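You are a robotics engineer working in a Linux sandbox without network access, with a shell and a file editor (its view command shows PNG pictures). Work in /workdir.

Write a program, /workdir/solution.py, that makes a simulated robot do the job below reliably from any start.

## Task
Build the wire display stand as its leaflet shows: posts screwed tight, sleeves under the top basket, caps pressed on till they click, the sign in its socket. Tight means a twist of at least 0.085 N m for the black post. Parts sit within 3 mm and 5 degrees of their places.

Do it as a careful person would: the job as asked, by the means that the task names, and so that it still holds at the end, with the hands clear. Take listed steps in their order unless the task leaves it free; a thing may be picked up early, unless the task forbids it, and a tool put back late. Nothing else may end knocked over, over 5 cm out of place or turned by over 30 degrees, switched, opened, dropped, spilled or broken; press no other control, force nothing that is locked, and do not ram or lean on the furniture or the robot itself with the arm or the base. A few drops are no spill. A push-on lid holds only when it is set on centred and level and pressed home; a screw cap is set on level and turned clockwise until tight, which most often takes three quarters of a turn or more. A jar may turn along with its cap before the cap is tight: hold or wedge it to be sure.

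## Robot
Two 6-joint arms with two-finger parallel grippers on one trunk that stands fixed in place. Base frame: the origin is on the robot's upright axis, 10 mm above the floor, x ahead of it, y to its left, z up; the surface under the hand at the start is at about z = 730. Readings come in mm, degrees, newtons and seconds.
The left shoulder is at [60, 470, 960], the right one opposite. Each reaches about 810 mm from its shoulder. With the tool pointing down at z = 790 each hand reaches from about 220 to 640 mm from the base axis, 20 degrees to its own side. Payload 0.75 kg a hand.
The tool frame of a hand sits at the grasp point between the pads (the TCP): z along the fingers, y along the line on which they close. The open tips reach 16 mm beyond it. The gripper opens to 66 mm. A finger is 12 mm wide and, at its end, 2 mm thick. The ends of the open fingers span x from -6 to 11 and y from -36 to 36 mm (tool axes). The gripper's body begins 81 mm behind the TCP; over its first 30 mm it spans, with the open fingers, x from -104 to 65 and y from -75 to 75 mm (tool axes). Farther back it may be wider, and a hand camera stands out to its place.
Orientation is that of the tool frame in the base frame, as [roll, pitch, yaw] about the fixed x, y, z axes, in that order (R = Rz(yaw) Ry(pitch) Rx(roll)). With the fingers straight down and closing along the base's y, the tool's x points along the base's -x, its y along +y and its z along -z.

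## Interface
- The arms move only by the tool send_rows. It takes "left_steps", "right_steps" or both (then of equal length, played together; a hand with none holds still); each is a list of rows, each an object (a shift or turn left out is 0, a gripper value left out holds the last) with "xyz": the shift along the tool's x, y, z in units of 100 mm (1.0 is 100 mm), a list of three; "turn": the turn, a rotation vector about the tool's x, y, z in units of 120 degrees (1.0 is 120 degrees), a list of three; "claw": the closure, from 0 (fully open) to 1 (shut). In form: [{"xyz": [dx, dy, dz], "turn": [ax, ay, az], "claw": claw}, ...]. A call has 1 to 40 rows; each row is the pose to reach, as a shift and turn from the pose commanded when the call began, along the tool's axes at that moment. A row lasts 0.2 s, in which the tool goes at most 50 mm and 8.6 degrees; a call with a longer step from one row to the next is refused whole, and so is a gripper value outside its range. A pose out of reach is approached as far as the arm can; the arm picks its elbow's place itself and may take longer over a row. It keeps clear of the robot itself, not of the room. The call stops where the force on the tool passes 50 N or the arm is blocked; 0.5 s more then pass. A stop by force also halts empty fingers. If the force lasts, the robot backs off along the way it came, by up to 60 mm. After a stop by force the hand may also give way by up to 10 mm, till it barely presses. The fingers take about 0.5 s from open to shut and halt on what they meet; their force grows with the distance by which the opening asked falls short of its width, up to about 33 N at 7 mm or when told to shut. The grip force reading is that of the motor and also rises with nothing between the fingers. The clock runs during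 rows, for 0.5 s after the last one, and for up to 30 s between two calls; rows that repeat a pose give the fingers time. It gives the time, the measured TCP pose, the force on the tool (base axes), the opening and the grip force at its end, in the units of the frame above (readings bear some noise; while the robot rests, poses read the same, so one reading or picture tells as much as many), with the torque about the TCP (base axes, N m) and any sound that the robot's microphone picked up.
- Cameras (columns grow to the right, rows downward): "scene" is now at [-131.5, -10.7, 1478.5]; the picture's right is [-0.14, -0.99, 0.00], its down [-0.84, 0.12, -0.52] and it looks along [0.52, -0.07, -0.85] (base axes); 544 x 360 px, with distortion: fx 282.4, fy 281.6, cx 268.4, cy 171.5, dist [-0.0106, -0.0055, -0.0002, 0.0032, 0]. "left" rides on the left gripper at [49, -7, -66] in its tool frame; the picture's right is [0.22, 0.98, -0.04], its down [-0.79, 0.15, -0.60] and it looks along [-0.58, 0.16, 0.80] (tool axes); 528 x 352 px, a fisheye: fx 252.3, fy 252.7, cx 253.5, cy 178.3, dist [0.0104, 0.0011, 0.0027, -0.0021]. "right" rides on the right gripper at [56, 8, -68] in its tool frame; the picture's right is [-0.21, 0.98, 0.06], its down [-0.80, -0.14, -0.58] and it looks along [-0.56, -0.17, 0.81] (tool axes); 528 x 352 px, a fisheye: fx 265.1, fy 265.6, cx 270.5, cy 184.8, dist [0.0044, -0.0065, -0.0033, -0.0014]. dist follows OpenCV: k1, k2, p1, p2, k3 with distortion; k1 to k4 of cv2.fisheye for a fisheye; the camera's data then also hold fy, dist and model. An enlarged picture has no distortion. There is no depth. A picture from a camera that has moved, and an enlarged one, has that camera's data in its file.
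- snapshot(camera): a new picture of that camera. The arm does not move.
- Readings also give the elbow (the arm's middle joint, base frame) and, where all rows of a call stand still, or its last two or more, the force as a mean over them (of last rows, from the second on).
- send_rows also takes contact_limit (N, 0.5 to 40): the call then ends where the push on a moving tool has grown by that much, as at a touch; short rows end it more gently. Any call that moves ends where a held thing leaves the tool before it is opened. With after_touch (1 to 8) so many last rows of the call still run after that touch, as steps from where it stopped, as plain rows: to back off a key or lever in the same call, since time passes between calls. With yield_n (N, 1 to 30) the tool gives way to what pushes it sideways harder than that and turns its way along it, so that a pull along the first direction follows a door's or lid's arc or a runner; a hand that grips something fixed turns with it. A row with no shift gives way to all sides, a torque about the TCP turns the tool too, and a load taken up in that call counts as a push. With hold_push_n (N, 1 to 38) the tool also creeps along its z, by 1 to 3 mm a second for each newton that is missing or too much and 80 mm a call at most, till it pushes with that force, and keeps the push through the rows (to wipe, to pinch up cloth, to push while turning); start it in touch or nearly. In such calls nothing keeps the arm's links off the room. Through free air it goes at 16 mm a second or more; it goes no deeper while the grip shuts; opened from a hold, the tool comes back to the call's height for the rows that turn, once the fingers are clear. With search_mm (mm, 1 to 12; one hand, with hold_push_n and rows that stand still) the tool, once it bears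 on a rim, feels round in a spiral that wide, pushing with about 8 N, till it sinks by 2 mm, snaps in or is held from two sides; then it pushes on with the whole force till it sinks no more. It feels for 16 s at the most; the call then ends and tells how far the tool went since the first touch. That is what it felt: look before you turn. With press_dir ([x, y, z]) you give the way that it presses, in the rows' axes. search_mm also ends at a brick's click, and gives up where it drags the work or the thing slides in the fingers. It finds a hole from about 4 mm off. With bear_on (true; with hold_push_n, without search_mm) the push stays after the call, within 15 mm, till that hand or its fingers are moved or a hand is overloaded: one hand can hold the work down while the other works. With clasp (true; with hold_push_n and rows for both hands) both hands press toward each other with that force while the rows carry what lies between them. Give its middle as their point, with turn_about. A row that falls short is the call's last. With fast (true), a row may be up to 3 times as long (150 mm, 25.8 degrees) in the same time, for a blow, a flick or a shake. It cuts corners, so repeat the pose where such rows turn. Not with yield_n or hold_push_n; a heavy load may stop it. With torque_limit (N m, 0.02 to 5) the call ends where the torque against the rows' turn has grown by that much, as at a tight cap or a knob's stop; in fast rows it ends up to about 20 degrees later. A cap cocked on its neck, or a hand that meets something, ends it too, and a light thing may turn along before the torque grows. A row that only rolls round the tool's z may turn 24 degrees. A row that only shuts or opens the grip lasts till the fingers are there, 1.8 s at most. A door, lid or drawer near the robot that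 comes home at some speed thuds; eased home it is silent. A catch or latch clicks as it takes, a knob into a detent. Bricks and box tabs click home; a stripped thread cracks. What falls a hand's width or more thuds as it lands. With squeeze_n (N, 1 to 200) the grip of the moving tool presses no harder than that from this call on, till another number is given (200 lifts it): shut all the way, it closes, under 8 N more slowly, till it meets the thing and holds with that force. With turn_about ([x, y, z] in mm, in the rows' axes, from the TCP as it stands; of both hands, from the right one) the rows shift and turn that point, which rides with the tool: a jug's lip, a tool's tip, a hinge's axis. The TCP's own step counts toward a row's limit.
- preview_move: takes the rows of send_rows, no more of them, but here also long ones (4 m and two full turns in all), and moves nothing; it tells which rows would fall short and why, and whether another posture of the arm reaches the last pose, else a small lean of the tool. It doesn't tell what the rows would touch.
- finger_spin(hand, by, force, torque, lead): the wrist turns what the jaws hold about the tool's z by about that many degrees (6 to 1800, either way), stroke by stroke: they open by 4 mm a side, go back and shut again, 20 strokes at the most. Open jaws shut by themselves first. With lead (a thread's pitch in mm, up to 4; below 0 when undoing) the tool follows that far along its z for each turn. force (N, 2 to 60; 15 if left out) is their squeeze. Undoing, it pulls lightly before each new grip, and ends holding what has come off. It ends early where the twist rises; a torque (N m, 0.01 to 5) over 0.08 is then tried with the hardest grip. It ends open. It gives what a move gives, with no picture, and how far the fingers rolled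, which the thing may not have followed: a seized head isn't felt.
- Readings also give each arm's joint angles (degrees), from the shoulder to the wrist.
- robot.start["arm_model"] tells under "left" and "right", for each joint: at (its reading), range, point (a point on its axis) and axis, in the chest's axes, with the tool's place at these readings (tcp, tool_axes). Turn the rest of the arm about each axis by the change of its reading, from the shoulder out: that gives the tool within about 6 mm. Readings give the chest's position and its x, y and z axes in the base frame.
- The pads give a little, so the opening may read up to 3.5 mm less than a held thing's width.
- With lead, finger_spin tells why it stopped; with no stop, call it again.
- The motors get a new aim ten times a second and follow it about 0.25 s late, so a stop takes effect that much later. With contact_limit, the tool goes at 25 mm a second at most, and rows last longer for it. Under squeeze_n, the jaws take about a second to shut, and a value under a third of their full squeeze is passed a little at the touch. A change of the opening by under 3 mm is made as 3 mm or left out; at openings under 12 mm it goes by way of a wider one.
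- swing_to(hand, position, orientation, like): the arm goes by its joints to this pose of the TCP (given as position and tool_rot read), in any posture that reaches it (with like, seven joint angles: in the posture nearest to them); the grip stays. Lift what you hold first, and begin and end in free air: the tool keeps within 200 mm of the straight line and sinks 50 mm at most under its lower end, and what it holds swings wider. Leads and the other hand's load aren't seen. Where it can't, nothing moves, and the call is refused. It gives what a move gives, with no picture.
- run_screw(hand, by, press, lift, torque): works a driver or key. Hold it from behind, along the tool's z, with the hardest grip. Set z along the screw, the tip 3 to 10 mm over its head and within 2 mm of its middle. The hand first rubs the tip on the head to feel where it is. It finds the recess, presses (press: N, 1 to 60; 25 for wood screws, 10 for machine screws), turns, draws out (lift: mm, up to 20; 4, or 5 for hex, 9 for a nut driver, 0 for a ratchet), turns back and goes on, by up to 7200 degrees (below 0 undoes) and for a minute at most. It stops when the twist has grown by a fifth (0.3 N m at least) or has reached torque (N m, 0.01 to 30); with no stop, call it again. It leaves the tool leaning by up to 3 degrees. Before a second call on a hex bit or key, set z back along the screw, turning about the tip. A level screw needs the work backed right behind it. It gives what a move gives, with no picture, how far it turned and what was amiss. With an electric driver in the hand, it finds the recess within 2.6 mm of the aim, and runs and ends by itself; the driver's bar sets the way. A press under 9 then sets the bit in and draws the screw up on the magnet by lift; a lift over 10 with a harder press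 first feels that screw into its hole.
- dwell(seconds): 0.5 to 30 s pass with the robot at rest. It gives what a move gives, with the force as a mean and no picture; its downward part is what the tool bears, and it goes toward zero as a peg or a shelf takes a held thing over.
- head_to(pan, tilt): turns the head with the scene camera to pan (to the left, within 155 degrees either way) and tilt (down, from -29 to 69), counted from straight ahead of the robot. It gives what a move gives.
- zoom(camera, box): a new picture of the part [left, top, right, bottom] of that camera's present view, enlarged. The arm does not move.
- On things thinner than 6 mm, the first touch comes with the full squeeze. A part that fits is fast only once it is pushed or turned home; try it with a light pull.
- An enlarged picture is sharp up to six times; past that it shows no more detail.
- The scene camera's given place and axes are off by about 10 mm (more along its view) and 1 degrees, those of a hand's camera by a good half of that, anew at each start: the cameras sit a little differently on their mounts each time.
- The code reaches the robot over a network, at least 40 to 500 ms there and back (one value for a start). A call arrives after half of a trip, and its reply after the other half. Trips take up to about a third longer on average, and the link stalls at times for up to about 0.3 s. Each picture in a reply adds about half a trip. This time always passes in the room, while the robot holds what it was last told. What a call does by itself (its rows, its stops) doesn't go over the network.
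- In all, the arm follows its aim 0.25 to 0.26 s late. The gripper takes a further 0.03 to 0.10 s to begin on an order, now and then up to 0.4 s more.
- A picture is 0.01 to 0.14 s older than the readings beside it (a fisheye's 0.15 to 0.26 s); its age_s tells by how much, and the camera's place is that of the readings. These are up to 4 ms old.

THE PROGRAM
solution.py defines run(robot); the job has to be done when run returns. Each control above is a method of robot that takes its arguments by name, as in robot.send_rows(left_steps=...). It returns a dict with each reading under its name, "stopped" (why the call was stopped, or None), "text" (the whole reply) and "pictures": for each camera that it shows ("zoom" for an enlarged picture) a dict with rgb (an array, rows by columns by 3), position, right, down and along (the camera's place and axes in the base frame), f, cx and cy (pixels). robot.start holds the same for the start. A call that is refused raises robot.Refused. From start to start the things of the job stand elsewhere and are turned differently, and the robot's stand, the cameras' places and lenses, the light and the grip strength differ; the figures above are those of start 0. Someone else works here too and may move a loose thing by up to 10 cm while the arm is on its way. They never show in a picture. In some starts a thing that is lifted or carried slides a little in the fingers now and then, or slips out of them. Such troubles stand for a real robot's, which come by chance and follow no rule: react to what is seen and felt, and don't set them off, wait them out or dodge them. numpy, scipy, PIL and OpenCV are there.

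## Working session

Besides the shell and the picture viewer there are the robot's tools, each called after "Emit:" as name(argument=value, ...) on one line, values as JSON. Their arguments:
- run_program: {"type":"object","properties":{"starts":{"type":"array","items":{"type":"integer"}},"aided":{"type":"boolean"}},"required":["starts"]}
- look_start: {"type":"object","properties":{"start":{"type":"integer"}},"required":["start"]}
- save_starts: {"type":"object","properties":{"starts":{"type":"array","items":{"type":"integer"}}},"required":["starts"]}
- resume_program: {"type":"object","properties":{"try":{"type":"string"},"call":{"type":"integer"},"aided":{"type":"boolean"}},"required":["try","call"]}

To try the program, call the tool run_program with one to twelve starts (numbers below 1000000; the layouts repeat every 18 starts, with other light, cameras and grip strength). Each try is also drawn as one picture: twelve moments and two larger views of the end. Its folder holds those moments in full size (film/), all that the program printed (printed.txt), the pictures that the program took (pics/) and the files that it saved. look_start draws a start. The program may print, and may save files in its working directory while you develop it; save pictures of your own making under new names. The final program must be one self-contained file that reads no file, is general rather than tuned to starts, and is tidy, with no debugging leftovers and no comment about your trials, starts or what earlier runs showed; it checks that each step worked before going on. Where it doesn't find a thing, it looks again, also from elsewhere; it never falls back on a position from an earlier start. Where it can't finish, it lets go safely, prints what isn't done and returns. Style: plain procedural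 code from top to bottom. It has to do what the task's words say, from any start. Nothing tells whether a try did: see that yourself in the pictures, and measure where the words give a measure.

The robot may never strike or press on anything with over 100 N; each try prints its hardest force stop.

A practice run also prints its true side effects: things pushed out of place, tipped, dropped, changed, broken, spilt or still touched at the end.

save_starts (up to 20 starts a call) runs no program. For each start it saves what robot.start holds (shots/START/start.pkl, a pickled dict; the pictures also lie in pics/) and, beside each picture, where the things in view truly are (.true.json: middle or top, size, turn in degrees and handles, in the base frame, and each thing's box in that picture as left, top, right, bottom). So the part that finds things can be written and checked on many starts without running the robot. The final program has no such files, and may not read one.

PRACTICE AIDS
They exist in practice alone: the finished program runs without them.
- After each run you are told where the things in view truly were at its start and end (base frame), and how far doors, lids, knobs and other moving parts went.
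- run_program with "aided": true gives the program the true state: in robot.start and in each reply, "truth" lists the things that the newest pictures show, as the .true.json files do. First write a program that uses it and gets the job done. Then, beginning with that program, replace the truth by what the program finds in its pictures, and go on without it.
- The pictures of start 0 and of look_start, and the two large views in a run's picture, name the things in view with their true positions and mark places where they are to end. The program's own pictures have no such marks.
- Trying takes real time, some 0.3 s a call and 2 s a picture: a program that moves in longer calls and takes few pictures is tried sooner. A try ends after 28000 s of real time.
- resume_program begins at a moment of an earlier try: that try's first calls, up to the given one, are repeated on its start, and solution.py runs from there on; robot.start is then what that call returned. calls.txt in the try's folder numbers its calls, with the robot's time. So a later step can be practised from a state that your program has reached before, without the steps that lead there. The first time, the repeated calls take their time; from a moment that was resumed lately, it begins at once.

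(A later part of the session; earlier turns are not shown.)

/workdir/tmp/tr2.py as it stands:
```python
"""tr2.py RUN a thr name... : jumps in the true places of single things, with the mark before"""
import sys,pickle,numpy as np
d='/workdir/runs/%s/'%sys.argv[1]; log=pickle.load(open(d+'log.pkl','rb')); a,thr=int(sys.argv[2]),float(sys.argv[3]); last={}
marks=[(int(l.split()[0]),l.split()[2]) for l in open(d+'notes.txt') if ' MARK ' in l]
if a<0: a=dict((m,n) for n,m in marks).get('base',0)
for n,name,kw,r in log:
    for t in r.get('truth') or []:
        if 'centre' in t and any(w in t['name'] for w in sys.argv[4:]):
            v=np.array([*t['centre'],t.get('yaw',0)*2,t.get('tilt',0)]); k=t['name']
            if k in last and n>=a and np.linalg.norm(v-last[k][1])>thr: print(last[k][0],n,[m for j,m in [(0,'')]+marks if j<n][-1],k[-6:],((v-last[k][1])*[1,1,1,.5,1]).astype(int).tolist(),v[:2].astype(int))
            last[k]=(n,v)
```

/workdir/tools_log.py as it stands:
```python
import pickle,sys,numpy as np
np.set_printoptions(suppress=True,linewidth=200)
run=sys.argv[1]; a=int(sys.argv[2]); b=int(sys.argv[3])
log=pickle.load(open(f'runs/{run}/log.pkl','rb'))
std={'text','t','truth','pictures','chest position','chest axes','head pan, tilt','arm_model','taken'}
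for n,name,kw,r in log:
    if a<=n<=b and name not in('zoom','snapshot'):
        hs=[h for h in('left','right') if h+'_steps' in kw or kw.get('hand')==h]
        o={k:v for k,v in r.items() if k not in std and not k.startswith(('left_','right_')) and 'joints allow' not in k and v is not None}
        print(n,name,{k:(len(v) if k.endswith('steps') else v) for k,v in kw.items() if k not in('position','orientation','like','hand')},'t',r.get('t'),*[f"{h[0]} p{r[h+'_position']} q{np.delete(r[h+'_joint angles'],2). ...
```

View /workdir/tmp/s.png

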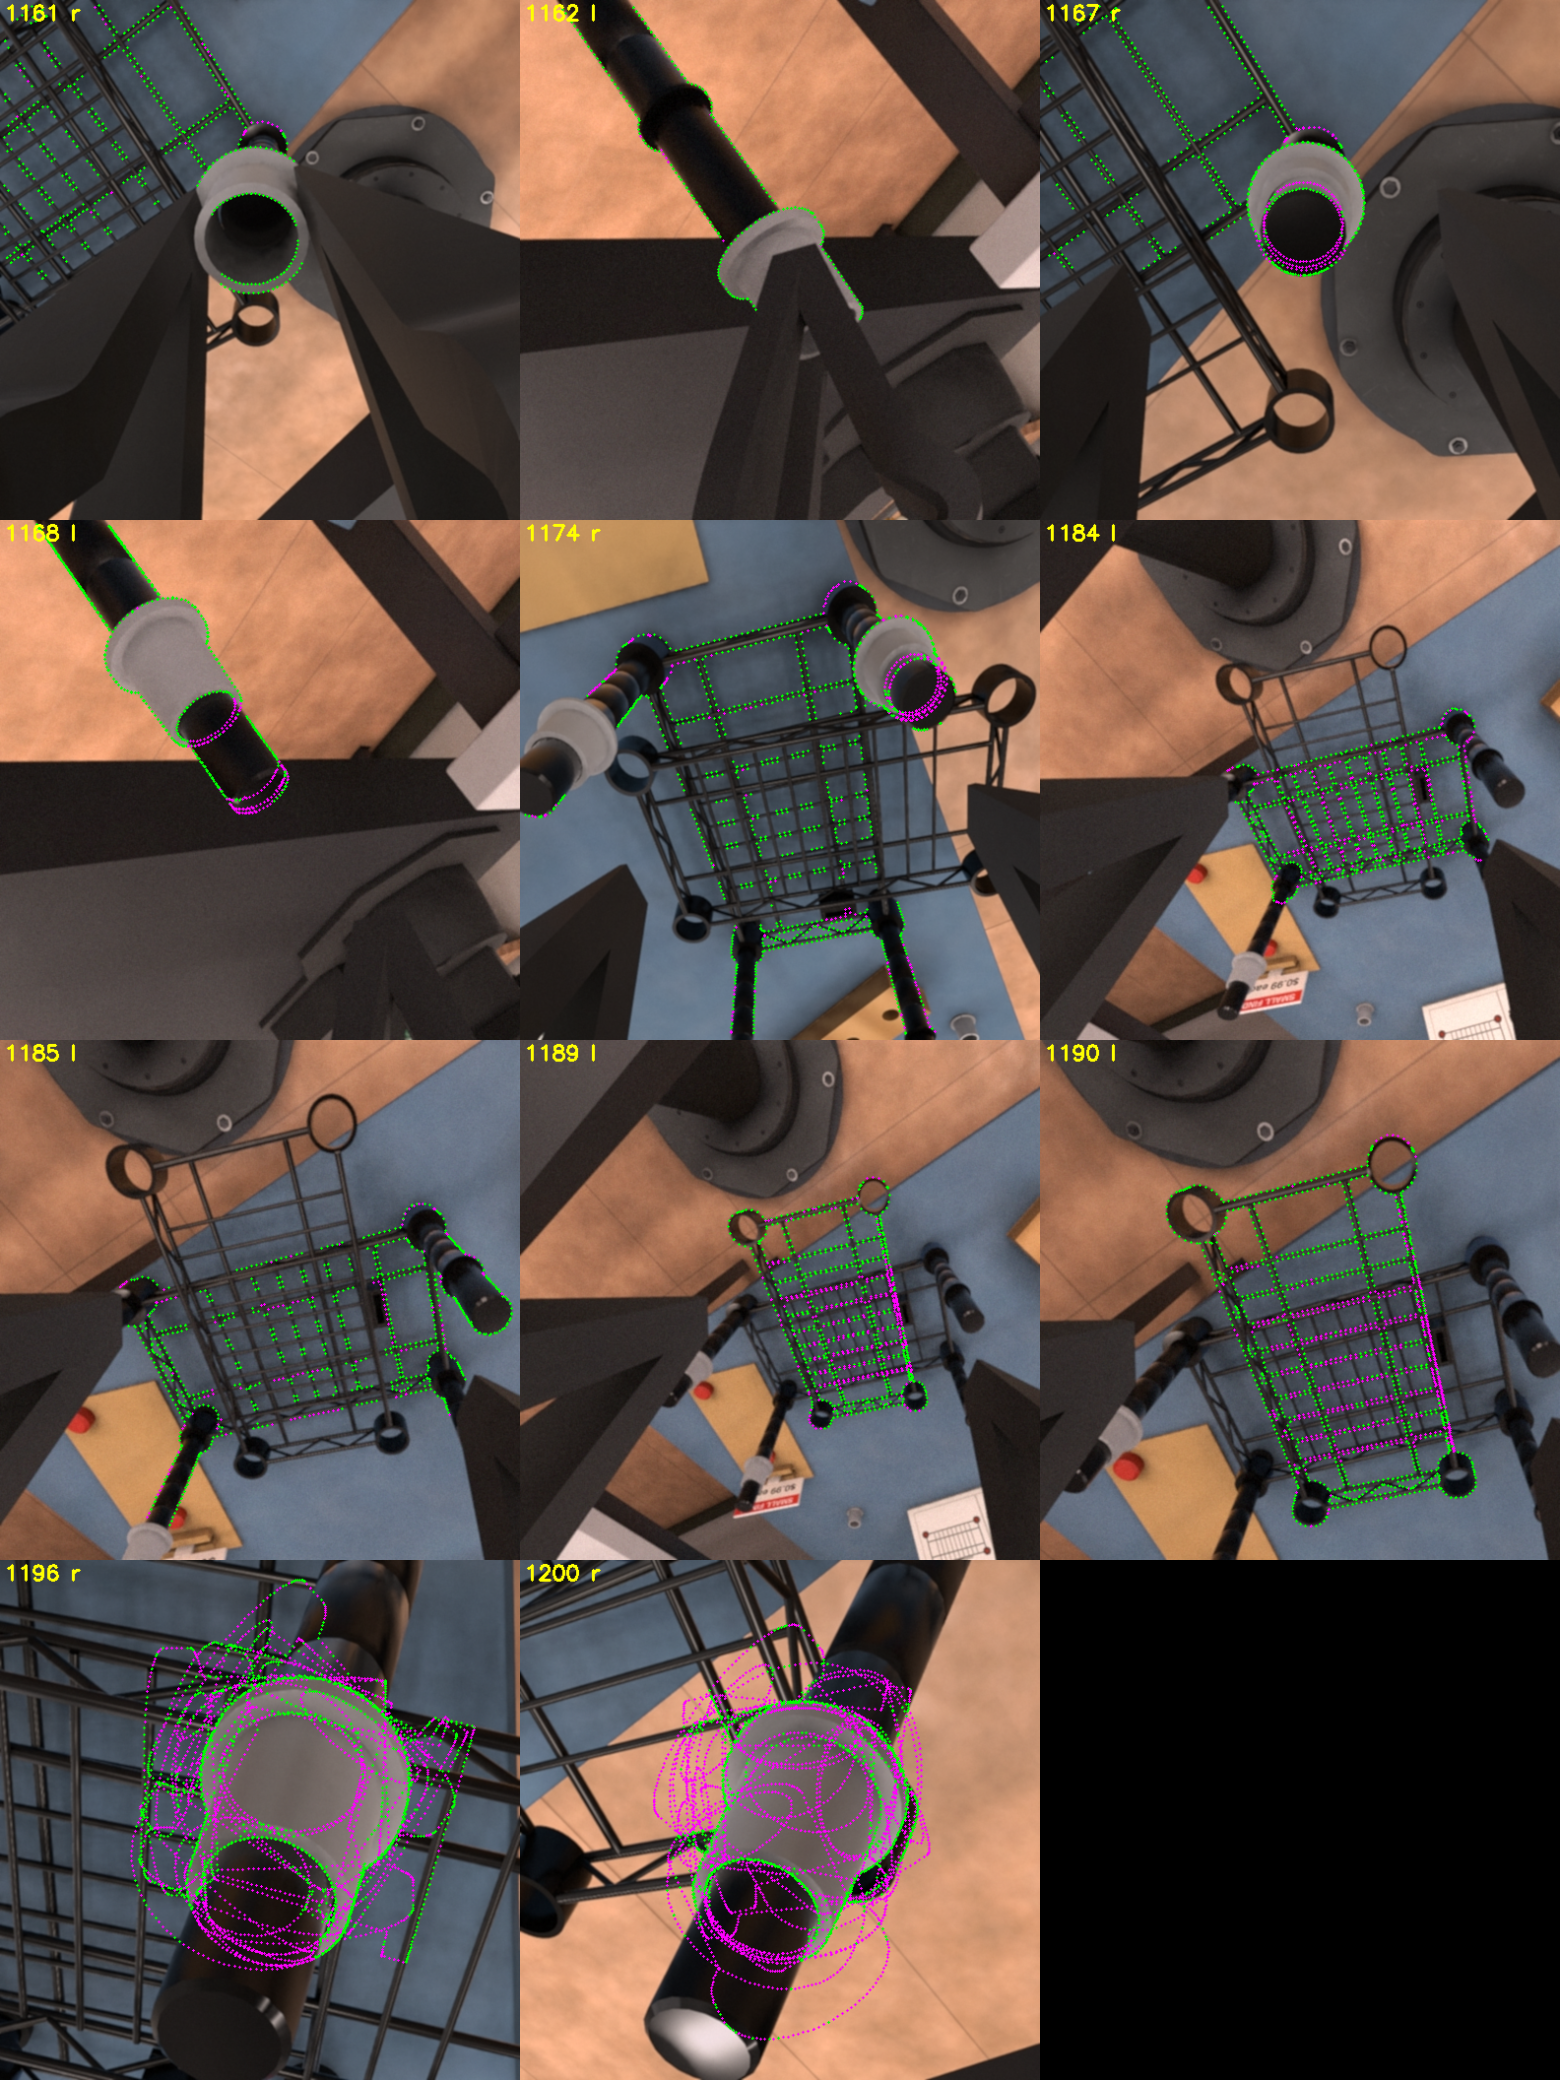

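```bash
cd /workdir && cat src/vis.py
```

```text
# ---------------------------------------------------------------- pictures

# Cross sections of a finger: z, least and most x, inner and outer y from the pad.
FINGER_SECTIONS = np.array([[16.5, -3.5, 8.5, 0, 2.5], [-5, -10, 14, 0, 11], [-55, -26, 27, 4, 31], [-75, -28, 29, 4, 37]])


def middle_pixel(pic):
    return np.array([pic["cx"], pic["cy"]]) - (0.75 if pic.get("model") == "fisheye" else 0.5)


def project(pic, points):
    """Pixels of points given in the camera's frame."""
    x, y, z = points[..., 0], points[..., 1], points[..., 2]
    if pic.get("model") == "fisheye":
        off = np.maximum(np.hypot(x, y), 1e-9)
        angle = np.minimum(np.arctan2(off, z), 1.45)
        gain = angle * np.polyval(np.append(pic["dist"][::-1], 1.0), angle ** 2) / off
    else:
        gain = 1.0 / np.maximum(z, 0.15 * np.hypot(x, y) + 1e-9)
    return np.stack([pic["f"] * gain * x, pic.get("fy", pic["f"]) * gain * y], -1) + middle_pixel(pic)


def rays(pic, pixels):
    """Unit directions, in the camera's frame, through these pixels."""
    pixels = np.asarray(pixels, float) - middle_pixel(pic)
    x, y = pixels[..., 0] / pic["f"], pixels[..., 1] / pic.get("fy", pic["f"])
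    if pic.get("model") != "fisheye":
        return unit(np.stack([x, y, np.ones_like(x)], -1))
    angle = bent = np.maximum(np.hypot(x, y), 1e-9)
    for _ in range(6):
        angle = bent / np.polyval(np.append(pic["dist"][::-1], 1.0), np.minimum(angle, 1.45) ** 2)
    return np.stack([np.sin(angle) * x / bent, np.sin(angle) * y / bent, np.cos(angle)], -1)


def pixels_of(pic, points):
    return project(pic, apply(inverse(pic["pose"]), points))


def sample(image, pixels, outside=None):
    """The image's values at these pixels; beyond its border, the given value or else the nearest one."""
    flat = np.asarray(pixels, np.float32).reshape(-1, 2)
    padded = np.zeros((-(-max(len(flat), 1) // 1000) * 1000, 2), np.float32)
    padded[:len(flat)] = flat
    out = cv2.remap(image, padded.reshape(-1, 1000, 2), None, cv2.INTER_LINEAR, borderValue=outside or 0,
                    borderMode=cv2.BORDER_REPLICATE if outside is None else cv2.BORDER_CONSTANT)
    return out.reshape((-1,) + image.shape[2:])[:len(flat)].reshape(np.shape(pixels)[:-1] + image.shape[2:])


def disc(radius):
    return cv2.getStructuringElement(cv2.MORPH_ELLIPSE, (2 * int(radius) + 1,) * 2)


def hidden_pixels(pic, mount):
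    """Mask of the hand's own fingers and of the fisheye's dark corners."""
    mask = np.zeros(pic["rgb"].shape[:2], np.uint8)
    if pic.get("model") == "fisheye":
        mask = cv2.circle(mask + 255, (int(pic["cx"]), int(pic["cy"])), 262, 0, -1)
    for side in (1, -1):
        for first, last in zip(FINGER_SECTIONS, FINGER_SECTIONS[1:]):
            points = [[x, side * (pic["width"] / 2 + y), z] for z, least, most, *ys in np.linspace(first, last, 6)
                      for x in np.linspace(least, most, 4) for y in ys]
            pixels = np.round(project(pic, apply(inverse(mount), points))).astype(np.int32)
            cv2.fillConvexPoly(mask, cv2.convexHull(pixels), 255)
    return cv2.dilate(mask, disc(1 + pic["f"] / 150))


def locate_camera(job, pic):
    arm = job[pic["hand"]]
    pic["tool"] = forward(pic["hand"], pic["q"] + joint_errors(arm["errors"], pic["gravity"], pic["way"]))
    pic["pose"] = pic["tool"] @ arm["mount"]
    pic["hidden"] = hidden_pixels(pic, arm["mount"])
    for ball in placed_balls(inverse(pic["pose"]), pic["other arm"]):
        if ball[2] > 1.5 * ball[3]:
            pixels = project(pic, ball[:3] + 1.15 * ball[3] * unit(grid(*[(-1, 0, 1)] * 3)))
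            cv2.fillConvexPoly(pic["hidden"], cv2.convexHull(np.round(pixels).astype(np.int32)), 255)
    return pic


def take_picture(job, hand, points=None, least=45):
    """A picture from a hand's camera: the whole view, or enlarged round the given points."""
    arm = job[hand]
    rest(job)
    if points is None:
        pic = job["robot"].snapshot(camera=hand)["pictures"][hand]
    else:
        size = np.array(arm["lens"]["rgb"].shape[1::-1])
        pixels = project(arm["lens"], apply(inverse(true_tool(job, hand) @ arm["mount"]), np.reshape(points, (-1, 3))))
        pixels = np.clip(pixels, 0, size)
        half = np.clip(np.ptp(pixels, axis=0).max() / 2 + 12, least, 140)
        middle = np.clip((pixels.min(0) + pixels.max(0)) / 2, half + np.array([30, 0]), size - half - [30, 0])
        pic = job["robot"].zoom(camera=hand, box=[int(v) for v in (*(middle - half), *(middle + half))])["pictures"]["zoom"]
    pic["n"] = job["robot"].n  #dev
    other = OTHER[hand]
    pic["other arm"] = arm_balls(other, true_joints(job, other), hand_balls(job, other, job[other]["width"]))
    return locate_camera(job, dict(pic, hand=hand, **{key: arm[key] for key in ("q", "way", "gravity", "width")}))


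def tints(pic):
    """The picture's colours as shares of the blue table's, which takes out exposure and colour cast."""
    if "tints" not in pic:
        colours = cv2.GaussianBlur(pic["rgb"].astype(np.float32), (0, 0), 0.6) + 2
        some = colours[::4, ::4][pic["hidden"][::4, ::4] == 0]
        blue = some[(some[:, 2] > 1.14 * some[:, 0]) & (some[:, 2] > 0.9 * some[:, 1]) & (some[:, 2] > 62)]
        if len(blue) < 0.03 * len(some):
            blue = np.percentile(some, 85, axis=0, keepdims=True) * [0.45, 0.6, 0.8]
        pic["tints"] = colours / np.percentile(blue, 60, axis=0).astype(np.float32)
    return pic["tints"]


def is_red(colours, least):
    red, green, blue = np.moveaxis(np.log(colours), -1, 0)
    return (red - green + 0.5 * np.maximum(blue - green, -0.9) > least) & (red > -0.3)


# ---------------------------------------------------------------- fitting shapes made of round rods to pictures

def moved(frame, rods):
    return np.hstack([apply(frame, rods[:, :3]), apply(frame, rods[:, 3:6]), rods[:, 6:]])


def circle_axes(rods):
    axis = unit(rods[:, 3:6] - rods[:, :3])
    across = unit(np.cross(axis, rods[:, :3] + [1e-4, 2e-4, 0.0]))
    return axis, across, np.cross(axis, across)


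def silhouette(pic, shape, frame, fine=1):
    """Mask of the pixels that a shape covers at this pose in the camera's frame."""
    mask = np.zeros(np.array(pic["rgb"].shape[:2]) * fine, np.uint8)
    rods = moved(frame, shape[0])
    pieces = [apply(frame, np.linspace(line[:-1], line[1:], 5).reshape(-1, 3)) for line, _ in shape[1]]
    _, across, toward = circle_axes(rods)
    turn = np.linspace(0, 2 * np.pi, 28, endpoint=False)[:, None]
    for one, ring in zip(rods, across[:, None] * np.cos(turn) + toward[:, None] * np.sin(turn)):
        t = np.linspace(0, 1, 2 + int(length(one[3:6] - one[:3]) / 30))[:, None, None]
        points = one[:3] + t * (one[3:6] - one[:3]) + ring * (one[6] + t * (one[7] - one[6]))
        pieces += list(np.hstack([points[:-1], points[1:]]))
    for points in pieces:
        if points[:, 2].min() > 5:
            pixels = np.round(((project(pic, points) + 0.5) * fine - 0.5) * 8).astype(np.int32)
            cv2.fillConvexPoly(mask, cv2.convexHull(pixels), 255, shift=3)
    return mask


def outline(pic, rods):
    """Points, tangents and outward normals along the contours of rods, as the camera sees them."""
    axis, across, toward = circle_axes(rods)
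    span = length(rods[:, 3:6] - rods[:, :3])
    spacing = 2.5 * length(rods[:, :3] + rods[:, 3:6]) / pic["f"]
    slope = (rods[:, 7] - rods[:, 6]) / span
    level = -np.sum(rods[:, :3] * axis, axis=1)
    lean = (rods[:, 6] + slope * level) / np.maximum(-np.sum(rods[:, :3] * toward, axis=1), 1e-6)
    pieces = []
    counts = np.clip(np.round(span / spacing), 0, 70).astype(int)
    i = np.repeat(np.arange(len(rods)), counts)
    t = np.concatenate([(np.arange(n) + 0.5) / max(n, 1) for n in counts])[:, None]
    s = np.clip(lean[i], -1, 1)[:, None]
    for side in (1.0, -1.0):
        out = side * across[i] * np.sqrt(1 - s ** 2) + toward[i] * s
        points = rods[i, :3] + t * span[i, None] * axis[i] + out * (rods[i, 6:7] + t * (rods[i, 7:8] - rods[i, 6:7]))
        pieces.append((points, unit(axis[i] + out * slope[i, None]), out, np.abs(lean[i]) < 1))
    counts = np.where(rods[:, 6] > 3.0, np.clip(2 * np.pi * rods[:, 6] / spacing, 16, 120), 0).astype(int)
    i = np.repeat(np.arange(len(rods)), counts)
    turn = np.concatenate([2 * np.pi * (np.arange(n) + 0.5) / max(n, 1) for n in counts])[:, None]
    out = across[i] * np.cos(turn) + toward[i] * np.sin(turn)
    for end, sign in ((0, -1.0), (1, 1.0)):
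        points = rods[i, 3 * end:3 * end + 3] + out * rods[i, 6 + end, None]
        face_seen, wall_seen = sign * (level[i] - end * span[i]) > 0, np.sin(turn[:, 0]) > lean[i]
        pieces.append((points, np.cross(axis[i], out), out + sign * axis[i], face_seen != wall_seen))
    points, tangents, outward, real = (np.concatenate(piece) for piece in zip(*pieces))
    normals = unit(np.cross(points, tangents))
    normals *= np.sign(np.sum(normals * outward, axis=1))[:, None]
    return points[real], tangents[real], normals[real]


def contour_pixels(pic, points, tangents, normals):
    """Pixels of contour points, the outward direction there, and the pixels to a millimetre."""
    pixels = project(pic, points)
    along = unit(project(pic, points + 0.1 * tangents) - pixels)
    out = np.stack([-along[:, 1], along[:, 0]], -1)
    gain = np.sum(out * (project(pic, points + 0.1 * normals) - pixels), axis=1) * 10
    return pixels, out * np.sign(gain)[:, None], np.abs(gain)


def visible_outline(pic, shape, frame, hidden):
    """The points of a shape's contour and of its faces' edges that are in view, with tangents and normals."""
    pieces = [np.zeros((3, 0, 3))]
    if len(shape[0]):
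        contour = np.array(outline(pic, moved(frame, shape[0])))
        pixels, out, _ = contour_pixels(pic, *contour)
        own = silhouette(pic, shape, frame, 2)
        pieces.append(contour[:, np.all([sample(own, (pixels + gap * out) * 2 + 0.5) < 100 for gap in (1.5, 3.0)], axis=0)])
    for line, faces in shape[1]:
        line = apply(frame, line)
        for first, last in zip(line, line[1:]):
            if np.sum(faces @ frame[:3, :3].T @ unit(first) < (-0.12 if len(shape[0]) else 0.0)) == 1:
                count = 1 + int(length(project(pic, last) - project(pic, first)) / 5)
                points = first + (last - first) * (np.arange(count)[:, None] + 0.5) / count
                tangents = np.tile(unit(last - first), (count, 1))
                pieces.append(np.array([points, tangents, unit(np.cross(points, tangents))]))
    contour = np.concatenate(pieces, axis=1)
    pixels, out, _ = contour_pixels(pic, *contour)
    keep = (contour[0, :, 2] > 15) & np.all((pixels > 4) & (pixels < np.array(hidden.shape[::-1]) - 5), axis=1)
    return contour[:, keep & (sample(hidden, pixels + 2 * out) < 100) & (sample(hidden, pixels - out) < 100)]


def find_edges(pic, image, points, tangents, normals, reach, contrast=0.03):
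    """For each contour point, the plane through the camera and the nearest edge, and that edge's strength.

    In an image with one channel an edge is a rise outward; with more channels it is any change.
    """
    pixels, out, gain = contour_pixels(pic, points, tangents, normals)
    steps = np.arange(-np.ceil(reach) - 1.5, np.ceil(reach) + 1.6, 0.5)
    profile = sample(image, pixels[:, None] + steps[:, None] * out[:, None])
    rise = (profile[:, 4:] + profile[:, 3:-1] - profile[:, 1:-3] - profile[:, :-4]) / 3
    rise = length(rise) if rise.ndim == 3 else rise
    before, here, after = rise[:, :-2], rise[:, 1:-1], rise[:, 2:]
    peak = (here >= before) & (here > after) & (here > contrast)
    best = np.argmax(peak * np.sqrt(np.abs(here)) * np.exp(-0.5 * (steps[3:-3] / (0.8 * reach)) ** 2), axis=1)
    row = np.arange(len(points))
    a, b, c = before[row, best], here[row, best], after[row, best]
    offset = steps[3:-3][best] + 0.25 * np.clip((a - c) / np.minimum(a - 2 * b + c, -1e-9), -1, 1)
    planes = unit(np.cross(rays(pic, pixels + offset[:, None] * out), tangents))
    planes *= (np.sign(np.sum(planes * normals, axis=1)) * gain)[:, None]
    return planes, peak[row, best] * np.clip(b / (3 * contrast), 0, 1)


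def fit_shape(pic, image, shape, frame, doubt, reaches, hidden=None, start=None):
    """Move a shape from its expected pose (frame, in the camera's) till its contours lie on the image's edges.

    doubt is the covariance of that pose: turns, then shifts, in the shape's own axes. Returns the pose
    found, what the picture alone tells of it (an inverse covariance), and how many points found their edge.
    """
    expected, frame = frame, frame if start is None else start
    trust = np.linalg.inv(doubt)
    blur = max(0.5, pic["f"] / length(frame[:3, 3]) * 0.12)
    for turn, reach in enumerate(reaches):
        if turn in (0, len(reaches) - 2):
            points, tangents, normals = visible_outline(pic, shape, frame, pic["hidden"] if hidden is None else hidden)
            if len(points) < 10:
                return {"pose": expected, "told": np.zeros((6, 6)), "share": 0.0, "count": 0}
            local = apply(inverse(frame), points), tangents @ frame[:3, :3], normals @ frame[:3, :3]
        planes, found = find_edges(pic, image, apply(frame, local[0]), local[1] @ frame[:3, :3].T,
                                   local[2] @ frame[:3, :3].T, max(reach, 3 * blur))
        swell = 0.0
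        for spread in np.maximum(reach * np.array([0.7, 0.4, 0.25]), blur):
            error = np.sum(planes * apply(frame, local[0]), axis=1) + swell
            weight = found / (1 + (error / spread) ** 2) ** 2 / (1 + 4 * spread ** 2)
            turned = planes @ frame[:3, :3]
            slopes = np.hstack([np.radians(np.cross(local[0], turned)), turned, np.ones((len(error), 1))])
            told, pull = slopes.T @ (slopes * weight[:, None]), slopes.T @ (weight * error)
            told[6, 6] += 2.0 / blur ** 2
            change = inverse(expected) @ frame
            pull += np.append(trust @ np.append(vector_of(change[:3, :3]), change[:3, 3]), 2.0 / blur ** 2 * swell)
            step = -np.linalg.solve(told + np.pad(trust, (0, 1)), pull)
            frame = frame @ pose(rot_of(step[:3]), step[3:6])
            swell += step[6]
    good = found * (np.abs(np.sum(planes * apply(frame, local[0]), axis=1) + swell) < 1.6 * blur)
    pic.setdefault("dbg", []).append((project(pic, apply(frame, local[0])), good > 0, swell))  #dev
    pic["close"] = np.mean(found * np.exp(-((np.sum(planes * apply(frame, local[0]), axis=1) + swell) / 0.9) ** 2))  #dev
    return {"pose": frame, "told": told[:6, :6] - np.outer(told[:6, 6], told[6, :6]) / told[6, 6],
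            "share": good.mean(), "count": good.sum()}


def motion_in(frame):
    """The matrix that carries a small turn and shift over into the axes of the given frame."""
    back = frame[:3, :3].T
    return np.block([[back, np.zeros((3, 3))], [back @ np.radians(np.cross(np.eye(3), frame[:3, 3])).T, back]])


def doubt_of(degrees, millimetres, frame=np.eye(4)):
    """Covariance of a thing's pose from turns and shifts of the axes in which it has the given frame."""
    return motion_in(frame) * np.append(np.broadcast_to(degrees, 3), np.broadcast_to(millimetres, 3)) ** 2.0 @ motion_in(frame).T


def paint_share(pic, points, colour, hidden):
    """The share of these points, in the camera's frame, that show white, or red or pink; those that are hidden count half."""
    pixels = project(pic, points)
    colours = sample(tints(pic), pixels)
    shown = is_red(colours, 0.3) if colour == "red" else np.clip(colours[..., 1] - 0.9, 0, 1)
    return np.where(sample(hidden, pixels, 255) < 100, shown, 0.5).mean(-1)


def search_shape(pic, image, shape, paint, colour, frame, doubt, hidden):
    """Among poses that the doubt allows, the one whose contours lie best on edges and whose paint best on its colour."""
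    chance = np.random.default_rng(3)
    points, _, normals = visible_outline(pic, shape, frame, hidden if image.ndim == 2 else np.zeros_like(hidden))
    if len(points) < 10:
        return frame
    some = chance.permutation(len(points))[:160]
    gain = pic["f"] / np.median(length(points))
    points, normals = apply(inverse(frame), points[some]), normals[some] @ frame[:3, :3]
    slopes = np.hstack([np.radians(np.cross(points, normals)), normals])
    spread = np.sqrt(np.mean(np.sum(slopes @ doubt * slopes, axis=1)))
    root, best = np.linalg.cholesky(doubt), np.zeros((20, 6))
    for width in 1.2 * 0.5 ** np.arange(max(1, np.log2(spread / 0.12))):
        gap = np.clip(0.35 * width * spread, 1.5 / gain, 2.5 + 1.5 / gain)
        smooth = cv2.GaussianBlur(image, (0, 0), 0.6 * gap * gain)
        draws = np.vstack([best, np.repeat(best, 30, axis=0) + width * chance.normal(size=(600, 6))])
        frames = frame @ pose(rot_of((draws @ root.T)[:, :3]), (draws @ root.T)[:, 3:])
        outer, inner = (project(pic, apply(frames, points + side * gap * normals)) for side in (1, -1))
        rise = sample(smooth, outer) - sample(smooth, inner)
        strength = np.tanh((length(rise) if rise.ndim == 3 else 2 * rise) / 0.6)
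        scores = np.where(sample(hidden, inner, 255) < 100, strength, 0.2).mean(-1) - 0.004 * np.sum(draws ** 2, axis=1)
        if len(paint):
            scores += 0.7 * paint_share(pic, apply(frames, paint), colour, hidden)
        best = draws[np.argsort(-scores)[:20]]
    return frames[np.argmax(scores)]


def search_level(pic, rods, frame, reach, swing, hidden):
    """The pose in a frame's plane, within a reach and a swing of it, that best lays a shelf's level wires on dark lines."""
    level, size, turns = rods[rods[:, 2] == rods[:, 5]], 135 + reach, np.arange(-swing, swing + 0.1, 0.75)
    cells = grid(*[np.arange(-size, size + 1)] * 2).reshape(2 * size + 1, -1, 2)
    image = np.where(hidden, np.nan, tints(pic).max(-1))
    scores = np.zeros((len(turns), 2 * reach + 1, 2 * reach + 1), np.float32)
    for height in np.unique(level[:, 2]):
        plan = sample(image, project(pic, apply(frame, np.insert(cells, 2, height, axis=-1))), np.nan)
        for score, turn in zip(scores, turns):
            turned = cv2.warpAffine(plan, cv2.getRotationMatrix2D((size, size), -turn, 1.0), plan.shape)
            for axis in (0, 1):
                wires = level[(level[:, 2] == height) & (level[:, axis] != level[:, 3 + axis])]
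                if len(wires):
                    dark = sum(np.tanh(np.nan_to_num(np.roll(turned, side, 1 - axis) - turned) / 0.2) for side in (3, -3))
                    sums = np.cumsum(dark, axis)
                    for sign, ends in ((-1, wires[:, :2]), (1, wires[:, 3:5])):
                        for i, j in np.round(ends).astype(int) + size - reach:
                            score += sign * sums[i:i + 2 * reach + 1, j:j + 2 * reach + 1]
    turn, x, y = np.unravel_index(scores.argmax(), scores.shape)
    return frame @ pose(rot_z(turns[turn])) @ shift([x - reach, y - reach, 0])


def covered_by(job, pic, things):
    """Mask of the pixels that the hand's fingers or these things take up."""
    mask = np.zeros_like(pic["hidden"])
    for thing in things:
        mask |= silhouette(pic, shape_of(job, thing["kind"]), inverse(pic["pose"]) @ thing["pose"])
    return pic["hidden"] | cv2.dilate(mask, disc(2 + pic["f"] / 250))


def measure(job, pic, thing, doubt):
    """Fit a thing to a picture near where it is thought to be, leaving out what stands in front of it.

    The base is fitted together with the black parts that are fast on it.
    """
    def distance(one):
        return length(outer_points(job, one).mean(0) - pic["pose"][:3, 3]) - 100 * (one["state"] == "held")

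    rods, lines = shape_of(job, thing["kind"])
    joined = [part for part in things_of(job, "post", "basket") if part["state"] == "fitted" and thing is job["base"]]
    for part in joined:
        rods = np.vstack([rods, moved(inverse(thing["pose"]) @ part["pose"], rods_of(job, part["kind"]))])
    in_front = [other for other in things_of(job, "basket", *WANTED) if not any(other is one for one in joined + [thing])
                and other["state"] != "lost" and distance(other) < distance(thing) + 150 * (thing["kind"] not in WANTED)]
    hidden = covered_by(job, pic, in_front)
    image = tints(pic) if thing["kind"] in WANTED else tints(pic).max(-1)
    frame = inverse(pic["pose"]) @ thing["pose"]
    paint = np.reshape([points * job["scale"] for points, face in PAINT.get(thing["kind"], [])
                        if frame[:3, :3] @ face @ unit(apply(frame, points.mean(0))) < -0.25], (-1, 3))
    edge_on = thing["kind"] == "sign" and not len(paint)
    if edge_on:
        (rods, lines), paint = shape_of(job, "plate"), WHITE_EDGE * job["scale"]
        hidden &= ~silhouette(pic, shape_of(job, "ridge"), frame) if job[pic["hand"]]["load"] is thing else 255
    starts = [search_shape(pic, image, (rods, lines), paint, "white" if edge_on else "red", frame, doubt, hidden)]
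    if thing["kind"] not in WANTED:
        starts.append(frame)
        if doubt[3, 3] > 12 and (thing is job["base"] or thing["state"] != "fitted"):
            starts.append(search_level(pic, rods_of(job, thing["kind"]), starts[0], 30, 6, hidden))
    fits = [fit_shape(pic, image, (rods, lines), frame, doubt, (6, 4, 2.5, 1.5, 1.5), hidden, start) for start in starts]
    fit = fits[np.argmax([fit["share"] - handicap for fit, handicap in zip(fits, (0.0, 0.02, 0.05))])]
    if thing["kind"] == "sign" and not edge_on and paint_share(pic, apply(fit["pose"], paint), "red", hidden) < 0.5:
        fit["share"] = 0.0
    return dict(fit, pose=pic["pose"] @ fit["pose"], sure=not edge_on)
```

```bash
cd /workdir && grep -v '  fit' runs/046_start137/notes.txt | cut -c1-200 | grep -v 'probe\|close in\|grip ' | head -90; cd tmp; python tr2.py 046_start137 0 6 base board sign
```

```text
5 shelves [(0.82, 447), (0.94, 515)]
51 cal left 10 18 [0.19 0.28 0.07 0.33 0.32 0.47] [ 0.02  0.25  0.48 -2.8  -1.68 -2.14]
101 cal right 10 18 [0.33 1.79 0.21 0.45 0.22 0.39] [-0.16 -0.13  0.25  0.36 -0.87  1.23]
101 MARK cal
141 found sign [0.55, 0.14, 0.14, 0.14, 0.13] [0.93 0.   0.   0.15 0.  ]
141 found post [0.54, 0.48, 0.48, 0.42] [0.65 0.71 0.71 0.69]
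141 found sleeve [0.78, 0.77, 0.76, 0.63, 0.44, 0.34, 0.24, 0.23] [0.66 0.64 0.73 0.78 0.18 0.12 0.51 0.23]
141 found cap [0.97, 0.95, 0.95, 0.92, 0.48, 0.47, 0.41, 0.36] [0.75 0.82 0.72 0.83 0.29 0.35 0.25 0.09]
141 socket [0.79 0.14]
141 MARK survey
151 identify sleeve [ 0.02 -0.02 -0.   -0.   -0.   -0.   -0.   -0.   -0.   -0.   -0.   -0.   -0.   -0.  ] [ 718.54 -219.84  742.31] 0.68
163 identify sleeve [1.01 0.34 0.14 0.13 0.29 0.16 0.17 0.08 0.06 0.14 0.18 0.21 0.16 0.14] [ 557.46 -307.28  737.39] 0.22
215 found sign [0.39, 0.2, 0.17, 0.17, 0.15] [0.92 0.88 0.   0.19 0.   0.  ]
215 found post [0.63, 0.56, 0.44, 0.27, 0.39, 0.35, 0.33, 0.3, 0.28] [0.59 0.71 0.54 0.61 0.54 0.57 0.44 0.71 0.37 0.4  0.26 0.4  0.34]
215 found sleeve [0.9, 0.88, 0.83, 0.61, 0.32, 0.31, 0.31, 0.28] [0.78 0.87 0.82 0.68 0.66 0.86 0.78 0.18 0.4  0.29 0.07]
215 found cap [0.97, 0.96, 0.95, 0.9, 0.52, 0.5, 0.46, 0.42] [0.75 0.78 0.84 0.73 0.74 0.76 0.82 0.79 0.25 0.22 0.25 0.33]
215 fixture moved (array([ 75.2 , 210.12]), 120) [-7.31  0.92  0.    0.    0.    2.73]
215 fixture moved (array([42. , 49.5]), 70) [-0.16 -0.97  0.    0.    0.   -9.46]
225 identify sleeve [0.97 0.39 0.2  0.14 0.21 0.24 0.26 0.26 0.19 0.16 0.18 0.25 0.28 0.23] [ 737.17 -171.78  738.13] 0.16
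225 MARK check
225 MARK place
258 MARK park
258 MARK uncover
258 walk right 7.67 3 [-100.34  -28.97    0.     -0.      0.    -43.66] 23.79
273 dragged right 14.30
281 shelf base 0.68 [ 1.94 -2.1   0.03 -0.12 -0.08 -1.13]
286 shelf basket 0.66 [-0.87 -0.4   0.85 -0.09 -0.26 -2.14]
287 slid [-3.03  4.31  0.63  0.08  0.09  1.56] 147.02 [ 0.9   0.4  -1.06  0.16  0.14  2.17]
287 walk right 3.53 2 [-52.03 -28.11   0.    -0.     0.    -4.98] 0.18
300 dragged right 14.30
306 shelf base 0.70 [ 1.   -1.69 -0.45  0.23  0.03 -1.24]
311 shelf basket 0.68 [ 0.53 -0.44 -0.43  0.18 -0.22 -0.28]
312 slid [-3.19  2.73  0.26 -0.15  0.1   1.7 ] 110.12 [-0.52  0.42  0.45 -0.18  0.23  0.28]
312 walk left 1.98 1 [-54.38  12.89   0.    -0.     0.    26.14] 0.02
327 dragged left 14.30
336 shelf base 0.72 [-3.3  -1.58 -0.51 -0.11  0.15 -1.51]
341 shelf basket 0.63 [-0.45  0.38 -0.15  0.03 -0.05  0.53]
342 slid [ 1.41 -0.04 -0.26 -0.04 -0.02  0.69] 2.76 [ 0.4  -0.37  0.11 -0.07  0.03 -0.54]
342 MARK base
342 lay out sleeve 1 inf inf
342 MARK layout
342 fetch post 0 left 3.68 40.00
360 MARK has-post0
392 seen [ 1.01 -0.25 -4.43] [-0.21  0.26  0.49]
397 placed post [0.28 3.46 0.41]
397 MARK on-post0
417 stroke 0 [ 0.89 -0.71  0.42] True 132.23 [0.01] [1.14 0.73 1.21]
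426 stroke 1 [-0.91 -0.39  0.36] True 131.80 [0.05] [-0.14 -1.81  1.31]
435 stroke 2 [-0.33  0.66 -0.74] True 131.51 [0.03] [-1.54 -1.52 -1.08]
443 stroke 3 [ 0.65 -0.21  1.38] True 131.84 [0.01] [-0.02  0.34  4.69]
452 stop stopped in row 17 (right hand): the torque grew by the amount asked; the commanded pose is now the measured one
457 stroke 4 [ 0.58 -0.66 -1.64] False -18.38 [-0.09  0.1   0.15  0.13  0.15  0.15] [ 1.21 -2.28 -1.34]
465 stop stopped in row 3 (right hand): the torque grew by the amount asked; the commanded pose is now the measured one
470 stroke 5 [-0.29  0.94  1.73] False -14.48 [-0.06  0.11  0.14  0.18  0.11  0.15] [ 1.48 -1.14  1.72]
475 screwed [2.53 0.53 0.03]
475 MARK post0
475 fetch post 3 left 0.84 24.00
488 MARK has-post3
511 seen [-0.05 -0.08 -5.12] [-0.12  0.07  0.29]
516 placed post [0.14 3.23 0.3 ]
516 MARK on-post3
532 stroke 0 [-0.   -0.93 -0.87] True 131.99 [0.02] [ 0.07 -1.01  0.04]
540 stroke 1 [0.57 0.24 1.06] True 131.44 [0.03] [-0.24  0.59  1.94]
551 stroke 2 [-0.78  0.05 -0.1 ] True 131.03 [0.01] [ 0.91 -0.06  1.08]
559 stroke 3 [ 0.88 -0.36  1.52] True 131.49 [0.03] [ 0.56 -0.07  1.54]
567 stop stopped in row 16 (right hand): the torque grew by the amount asked; the commanded pose is now the measured one
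572 stroke 4 [-0.19 -0.34  0.49] False -23.80 [-0.09  0.12  0.13  0.15  0.12  0.15] [ 1.91 -1.82  0.52]
580 stop stopped in row 3 (right hand): the torque grew by the amount asked; the commanded pose is now the measured one
583 stroke 5 [-0.46  0.58  1.4 ] False -19.63 [-0.1   0.07  0.18  0.19] [ 1.12 -0.62  1.4 ]
588 screwed [2.58 1.15 0.48]
588 MARK post3
588 fetch post 1 left 2.76 36.00
602 MARK has-post1
648 seen [ 1.23  0.83 -4.38] [-0.01  0.08 -0.08]
653 placed post [0.87 3.7  0.19]
653 MARK on-post1
658 TROUBLE fit_part > screw_in > come_above > pose_above <run_path>.Trouble: the left hand cannot reach far enough
666 shelf base 0.71 [-0.38 -0.93 -1.73 -0.01 -0.3  -0.23]
671 shelf basket 0.68 [-1.6   0.79 -0.15  0.09  0.39  0.03]
682 identify post [0.79] [575.01  17.33 794.92] 0.41
683 TROUBLE fit_part > screw_in > come_above > pose_above <run_path>.Trouble: the left hand cannot reach far enough
691 shelf base 0.62 [ 0.16  0.26 -0.38 -0.08 -0.05  0.08]
696 shelf basket 0.62 [-0.18 -0.58 -0.19 -0.16  0.04 -0.17]
707 identify post [0.78] [574.33  17.89 794.94] 0.31
708 TROUBLE fit_part > screw_in > come_above > pose_above <run_path>.Trouble: the left hand cannot reach far enough
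715 shelf base 0.56 [ 0.   -0.23 -0.56 -0.09  0.17  0.04]
720 shelf basket 0.66 [-0.24  0.82 -0.07  0.08  0.07  0.01]
730 identify post [0.78] [575.09  16.92 793.79] 0.94
731 TROUBLE fit_part > screw_in > come_above > pose_above <run_path>.Trouble: the left hand cannot reach far enough
738 shelf base 0.56 [-0.47  0.34 -0.56  0.06  0.12  0.06]
271 272 uncover d base [-96, -34, 0, -45, 0] [509  14]
299 300 uncover d base [-48, -31, 0, -7, 0] [461 -17]
324 325 uncover d base [-54, 13, 0, 25, 0] [407  -4]
464 465 on-post0 d base [5, 2, 0, -2, 0] [430   5]
467 468 on-post0 d base [5, 1, 0, -3, 0] [436   7]
469 470 on-post0 d base [5, 1, 0, -2, 0] [445   8]
570 571 on-post3 d base [3, -5, 0, -3, 0] [453  -6]
579 580 on-post3 d base [2, -5, 0, -3, 0] [459 -14]
```

```bash
cd /workdir; python tools_log.py 046_start137 448 471 | cut -c1-200; ls runs/046_start137
```

```text
448 send_rows {'right_steps': 1} t 681.1 r p[449.9,-111.8,926.3] q[42.3,41.1,53.0,0.6,89.3,-137.8] F[9.0,6.8,-0.8] M[-0.09,0.1,0.04] w27.6 g0.1 {}
449 send_rows {'right_steps': 1} t 682.2 r p[450.6,-110.9,927.2] q[42.3,41.0,53.0,0.6,89.0,-137.6] F[3.1,1.8,0.2] M[-0.1,0.06,-0.01] w27.6 g0.1 {}
450 send_rows {'right_steps': 1, 'squeeze_n': 200} t 683.0 r p[450.9,-110.9,927.1] q[42.3,41.0,53.0,0.6,88.9,-137.7] F[8.1,6.0,3.2] M[-0.17,0.12,0.01] w13.3 g33.3 {}
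451 send_rows {'right_steps': 1} t 683.9 r p[451.0,-110.8,927.1] q[42.3,41.0,53.0,0.6,88.9,-137.7] F[7.0,6.6,9.4] M[-0.29,0.24,0.05] w13.3 g33.3 {}
452 send_rows {'right_steps': 40, 'torque_limit': 0.08} t 689.3 r p[451.3,-110.7,926.7] q[42.3,41.2,52.6,0.6,89.2,-29.0] F[2.3,2.7,1.7] M[-0.03,0.11,-0.09] w13.6 g33.2 {'stopped': 'stopped in row 17 (
453 send_rows {'right_steps': 3} t 690.6 r p[451.7,-110.5,926.8] q[42.3,41.2,52.7,0.6,89.0,-28.2] F[-5.7,-5.2,0.0] M[0.14,-0.44,0.1] w13.6 g33.1 {}
454 send_rows {'right_steps': 3} t 691.8 r p[450.8,-110.4,926.9] q[42.4,41.2,52.7,0.6,89.2,-26.1] F[-2.8,-3.3,0.4] M[0.11,-0.09,0.15] w13.6 g33.1 {}
455 send_rows {'right_steps': 3} t 693.1 r p[451.0,-109.7,926.9] q[42.4,41.2,52.7,0.6,89.1,-23.4] F[-5.1,-3.7,0.0] M[0.15,-0.49,0.13] w13.6 g33.3 {}
456 send_rows {'right_steps': 3} t 694.4 r p[450.3,-110.3,927.2] q[42.4,41.2,52.6,0.7,89.3,-20.8] F[-10.9,-7.5,0.0] M[0.08,-0.5,0.15] w13.3 g32.3 {}
457 send_rows {'right_steps': 3} t 695.8 r p[450.0,-109.3,926.9] q[42.5,41.2,52.7,0.6,89.1,-18.4] F[-2.0,-0.8,0.0] M[0.07,-0.04,0.15] w13.3 g32.6 {}
458 send_rows {'right_steps': 1, 'squeeze_n': 200} t 696.6 r p[450.1,-108.5,926.7] q[42.5,41.2,52.7,0.8,88.9,-18.9] F[-6.3,-5.2,-1.6] M[0.05,-0.16,0.01] w28.3 g0.2 {}
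459 dwell {'seconds': 0.5} t 697.7 {}
461 send_rows {'right_steps': 1} t 699.3 r p[449.9,-108.7,926.4] q[42.5,41.2,52.9,0.8,88.9,-25.2] F[4.9,4.8,0.8] M[-0.2,0.09,-0.03] w28.3 g0.1 {}
462 send_rows {'right_steps': 1} t 700.1 r p[451.4,-112.5,923.7] q[42.1,41.2,53.3,0.8,88.8,-25.7] F[4.7,3.5,0.8] M[-0.16,0.04,-0.04] w28.3 g0.0 {}
463 send_rows {'right_steps': 1, 'squeeze_n': 200} t 701.0 r p[451.2,-112.5,923.7] q[42.1,41.2,53.3,1.0,88.8,-25.9] F[-0.1,-0.9,0.5] M[-0.16,0.1,-0.03] w13.6 g32.6 {}
464 send_rows {'right_steps': 1} t 701.9 r p[451.6,-112.2,923.6] q[42.1,41.2,53.4,1.0,88.6,-25.9] F[5.0,3.0,8.5] M[-0.32,0.14,-0.05] w13.6 g33.0 {}
465 send_rows {'right_steps': 21, 'torque_limit': 0.095} t 703.0 r p[451.5,-111.7,923.6] q[42.1,41.2,53.4,0.9,88.6,-25.2] F[2.3,1.5,4.7] M[0.1,-0.03,-0.06] w13.6 g33.6 {'stopped': 'stopped in row 3 (r
466 send_rows {'right_steps': 3} t 704.3 r p[450.9,-112.0,923.9] q[42.2,41.2,53.3,0.8,88.8,-24.1] F[-9.8,-8.7,0.2] M[0.09,-0.56,0.11] w13.6 g32.6 {}
467 send_rows {'right_steps': 3} t 705.7 r p[450.6,-111.0,923.9] q[42.3,41.1,53.5,0.8,88.6,-22.0] F[-4.4,-2.2,1.4] M[0.09,-0.2,0.14] w13.3 g32.5 {}
468 send_rows {'right_steps': 3} t 707.0 r p[450.2,-110.6,923.9] q[42.3,41.1,53.5,0.9,88.6,-19.3] F[-3.4,-2.1,0.0] M[0.1,0.04,0.18] w13.3 g32.8 {}
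469 send_rows {'right_steps': 3} t 708.3 r p[449.8,-110.5,923.7] q[42.3,41.1,53.5,0.9,88.6,-17.0] F[-2.2,-1.3,0.1] M[0.02,-0.01,0.11] w13.3 g32.7 {}
470 send_rows {'right_steps': 3} t 709.5 r p[449.7,-110.4,923.7] q[42.3,41.1,53.5,0.9,88.6,-14.5] F[1.2,0.6,-0.2] M[0.02,0.05,0.15] w13.3 g32.7 {}
471 send_rows {'right_steps': 1, 'squeeze_n': 200} t 710.9 r p[449.5,-110.3,924.6] q[42.3,41.1,53.4,1.1,88.7,-14.9] F[0.6,0.9,1.3] M[-0.18,0.1,-0.03] w28.3 g0.0 {}
calls.txt
extra.pkl
film
film.png
log.pkl
notes.txt
pics
printed.txt
solution.py
```

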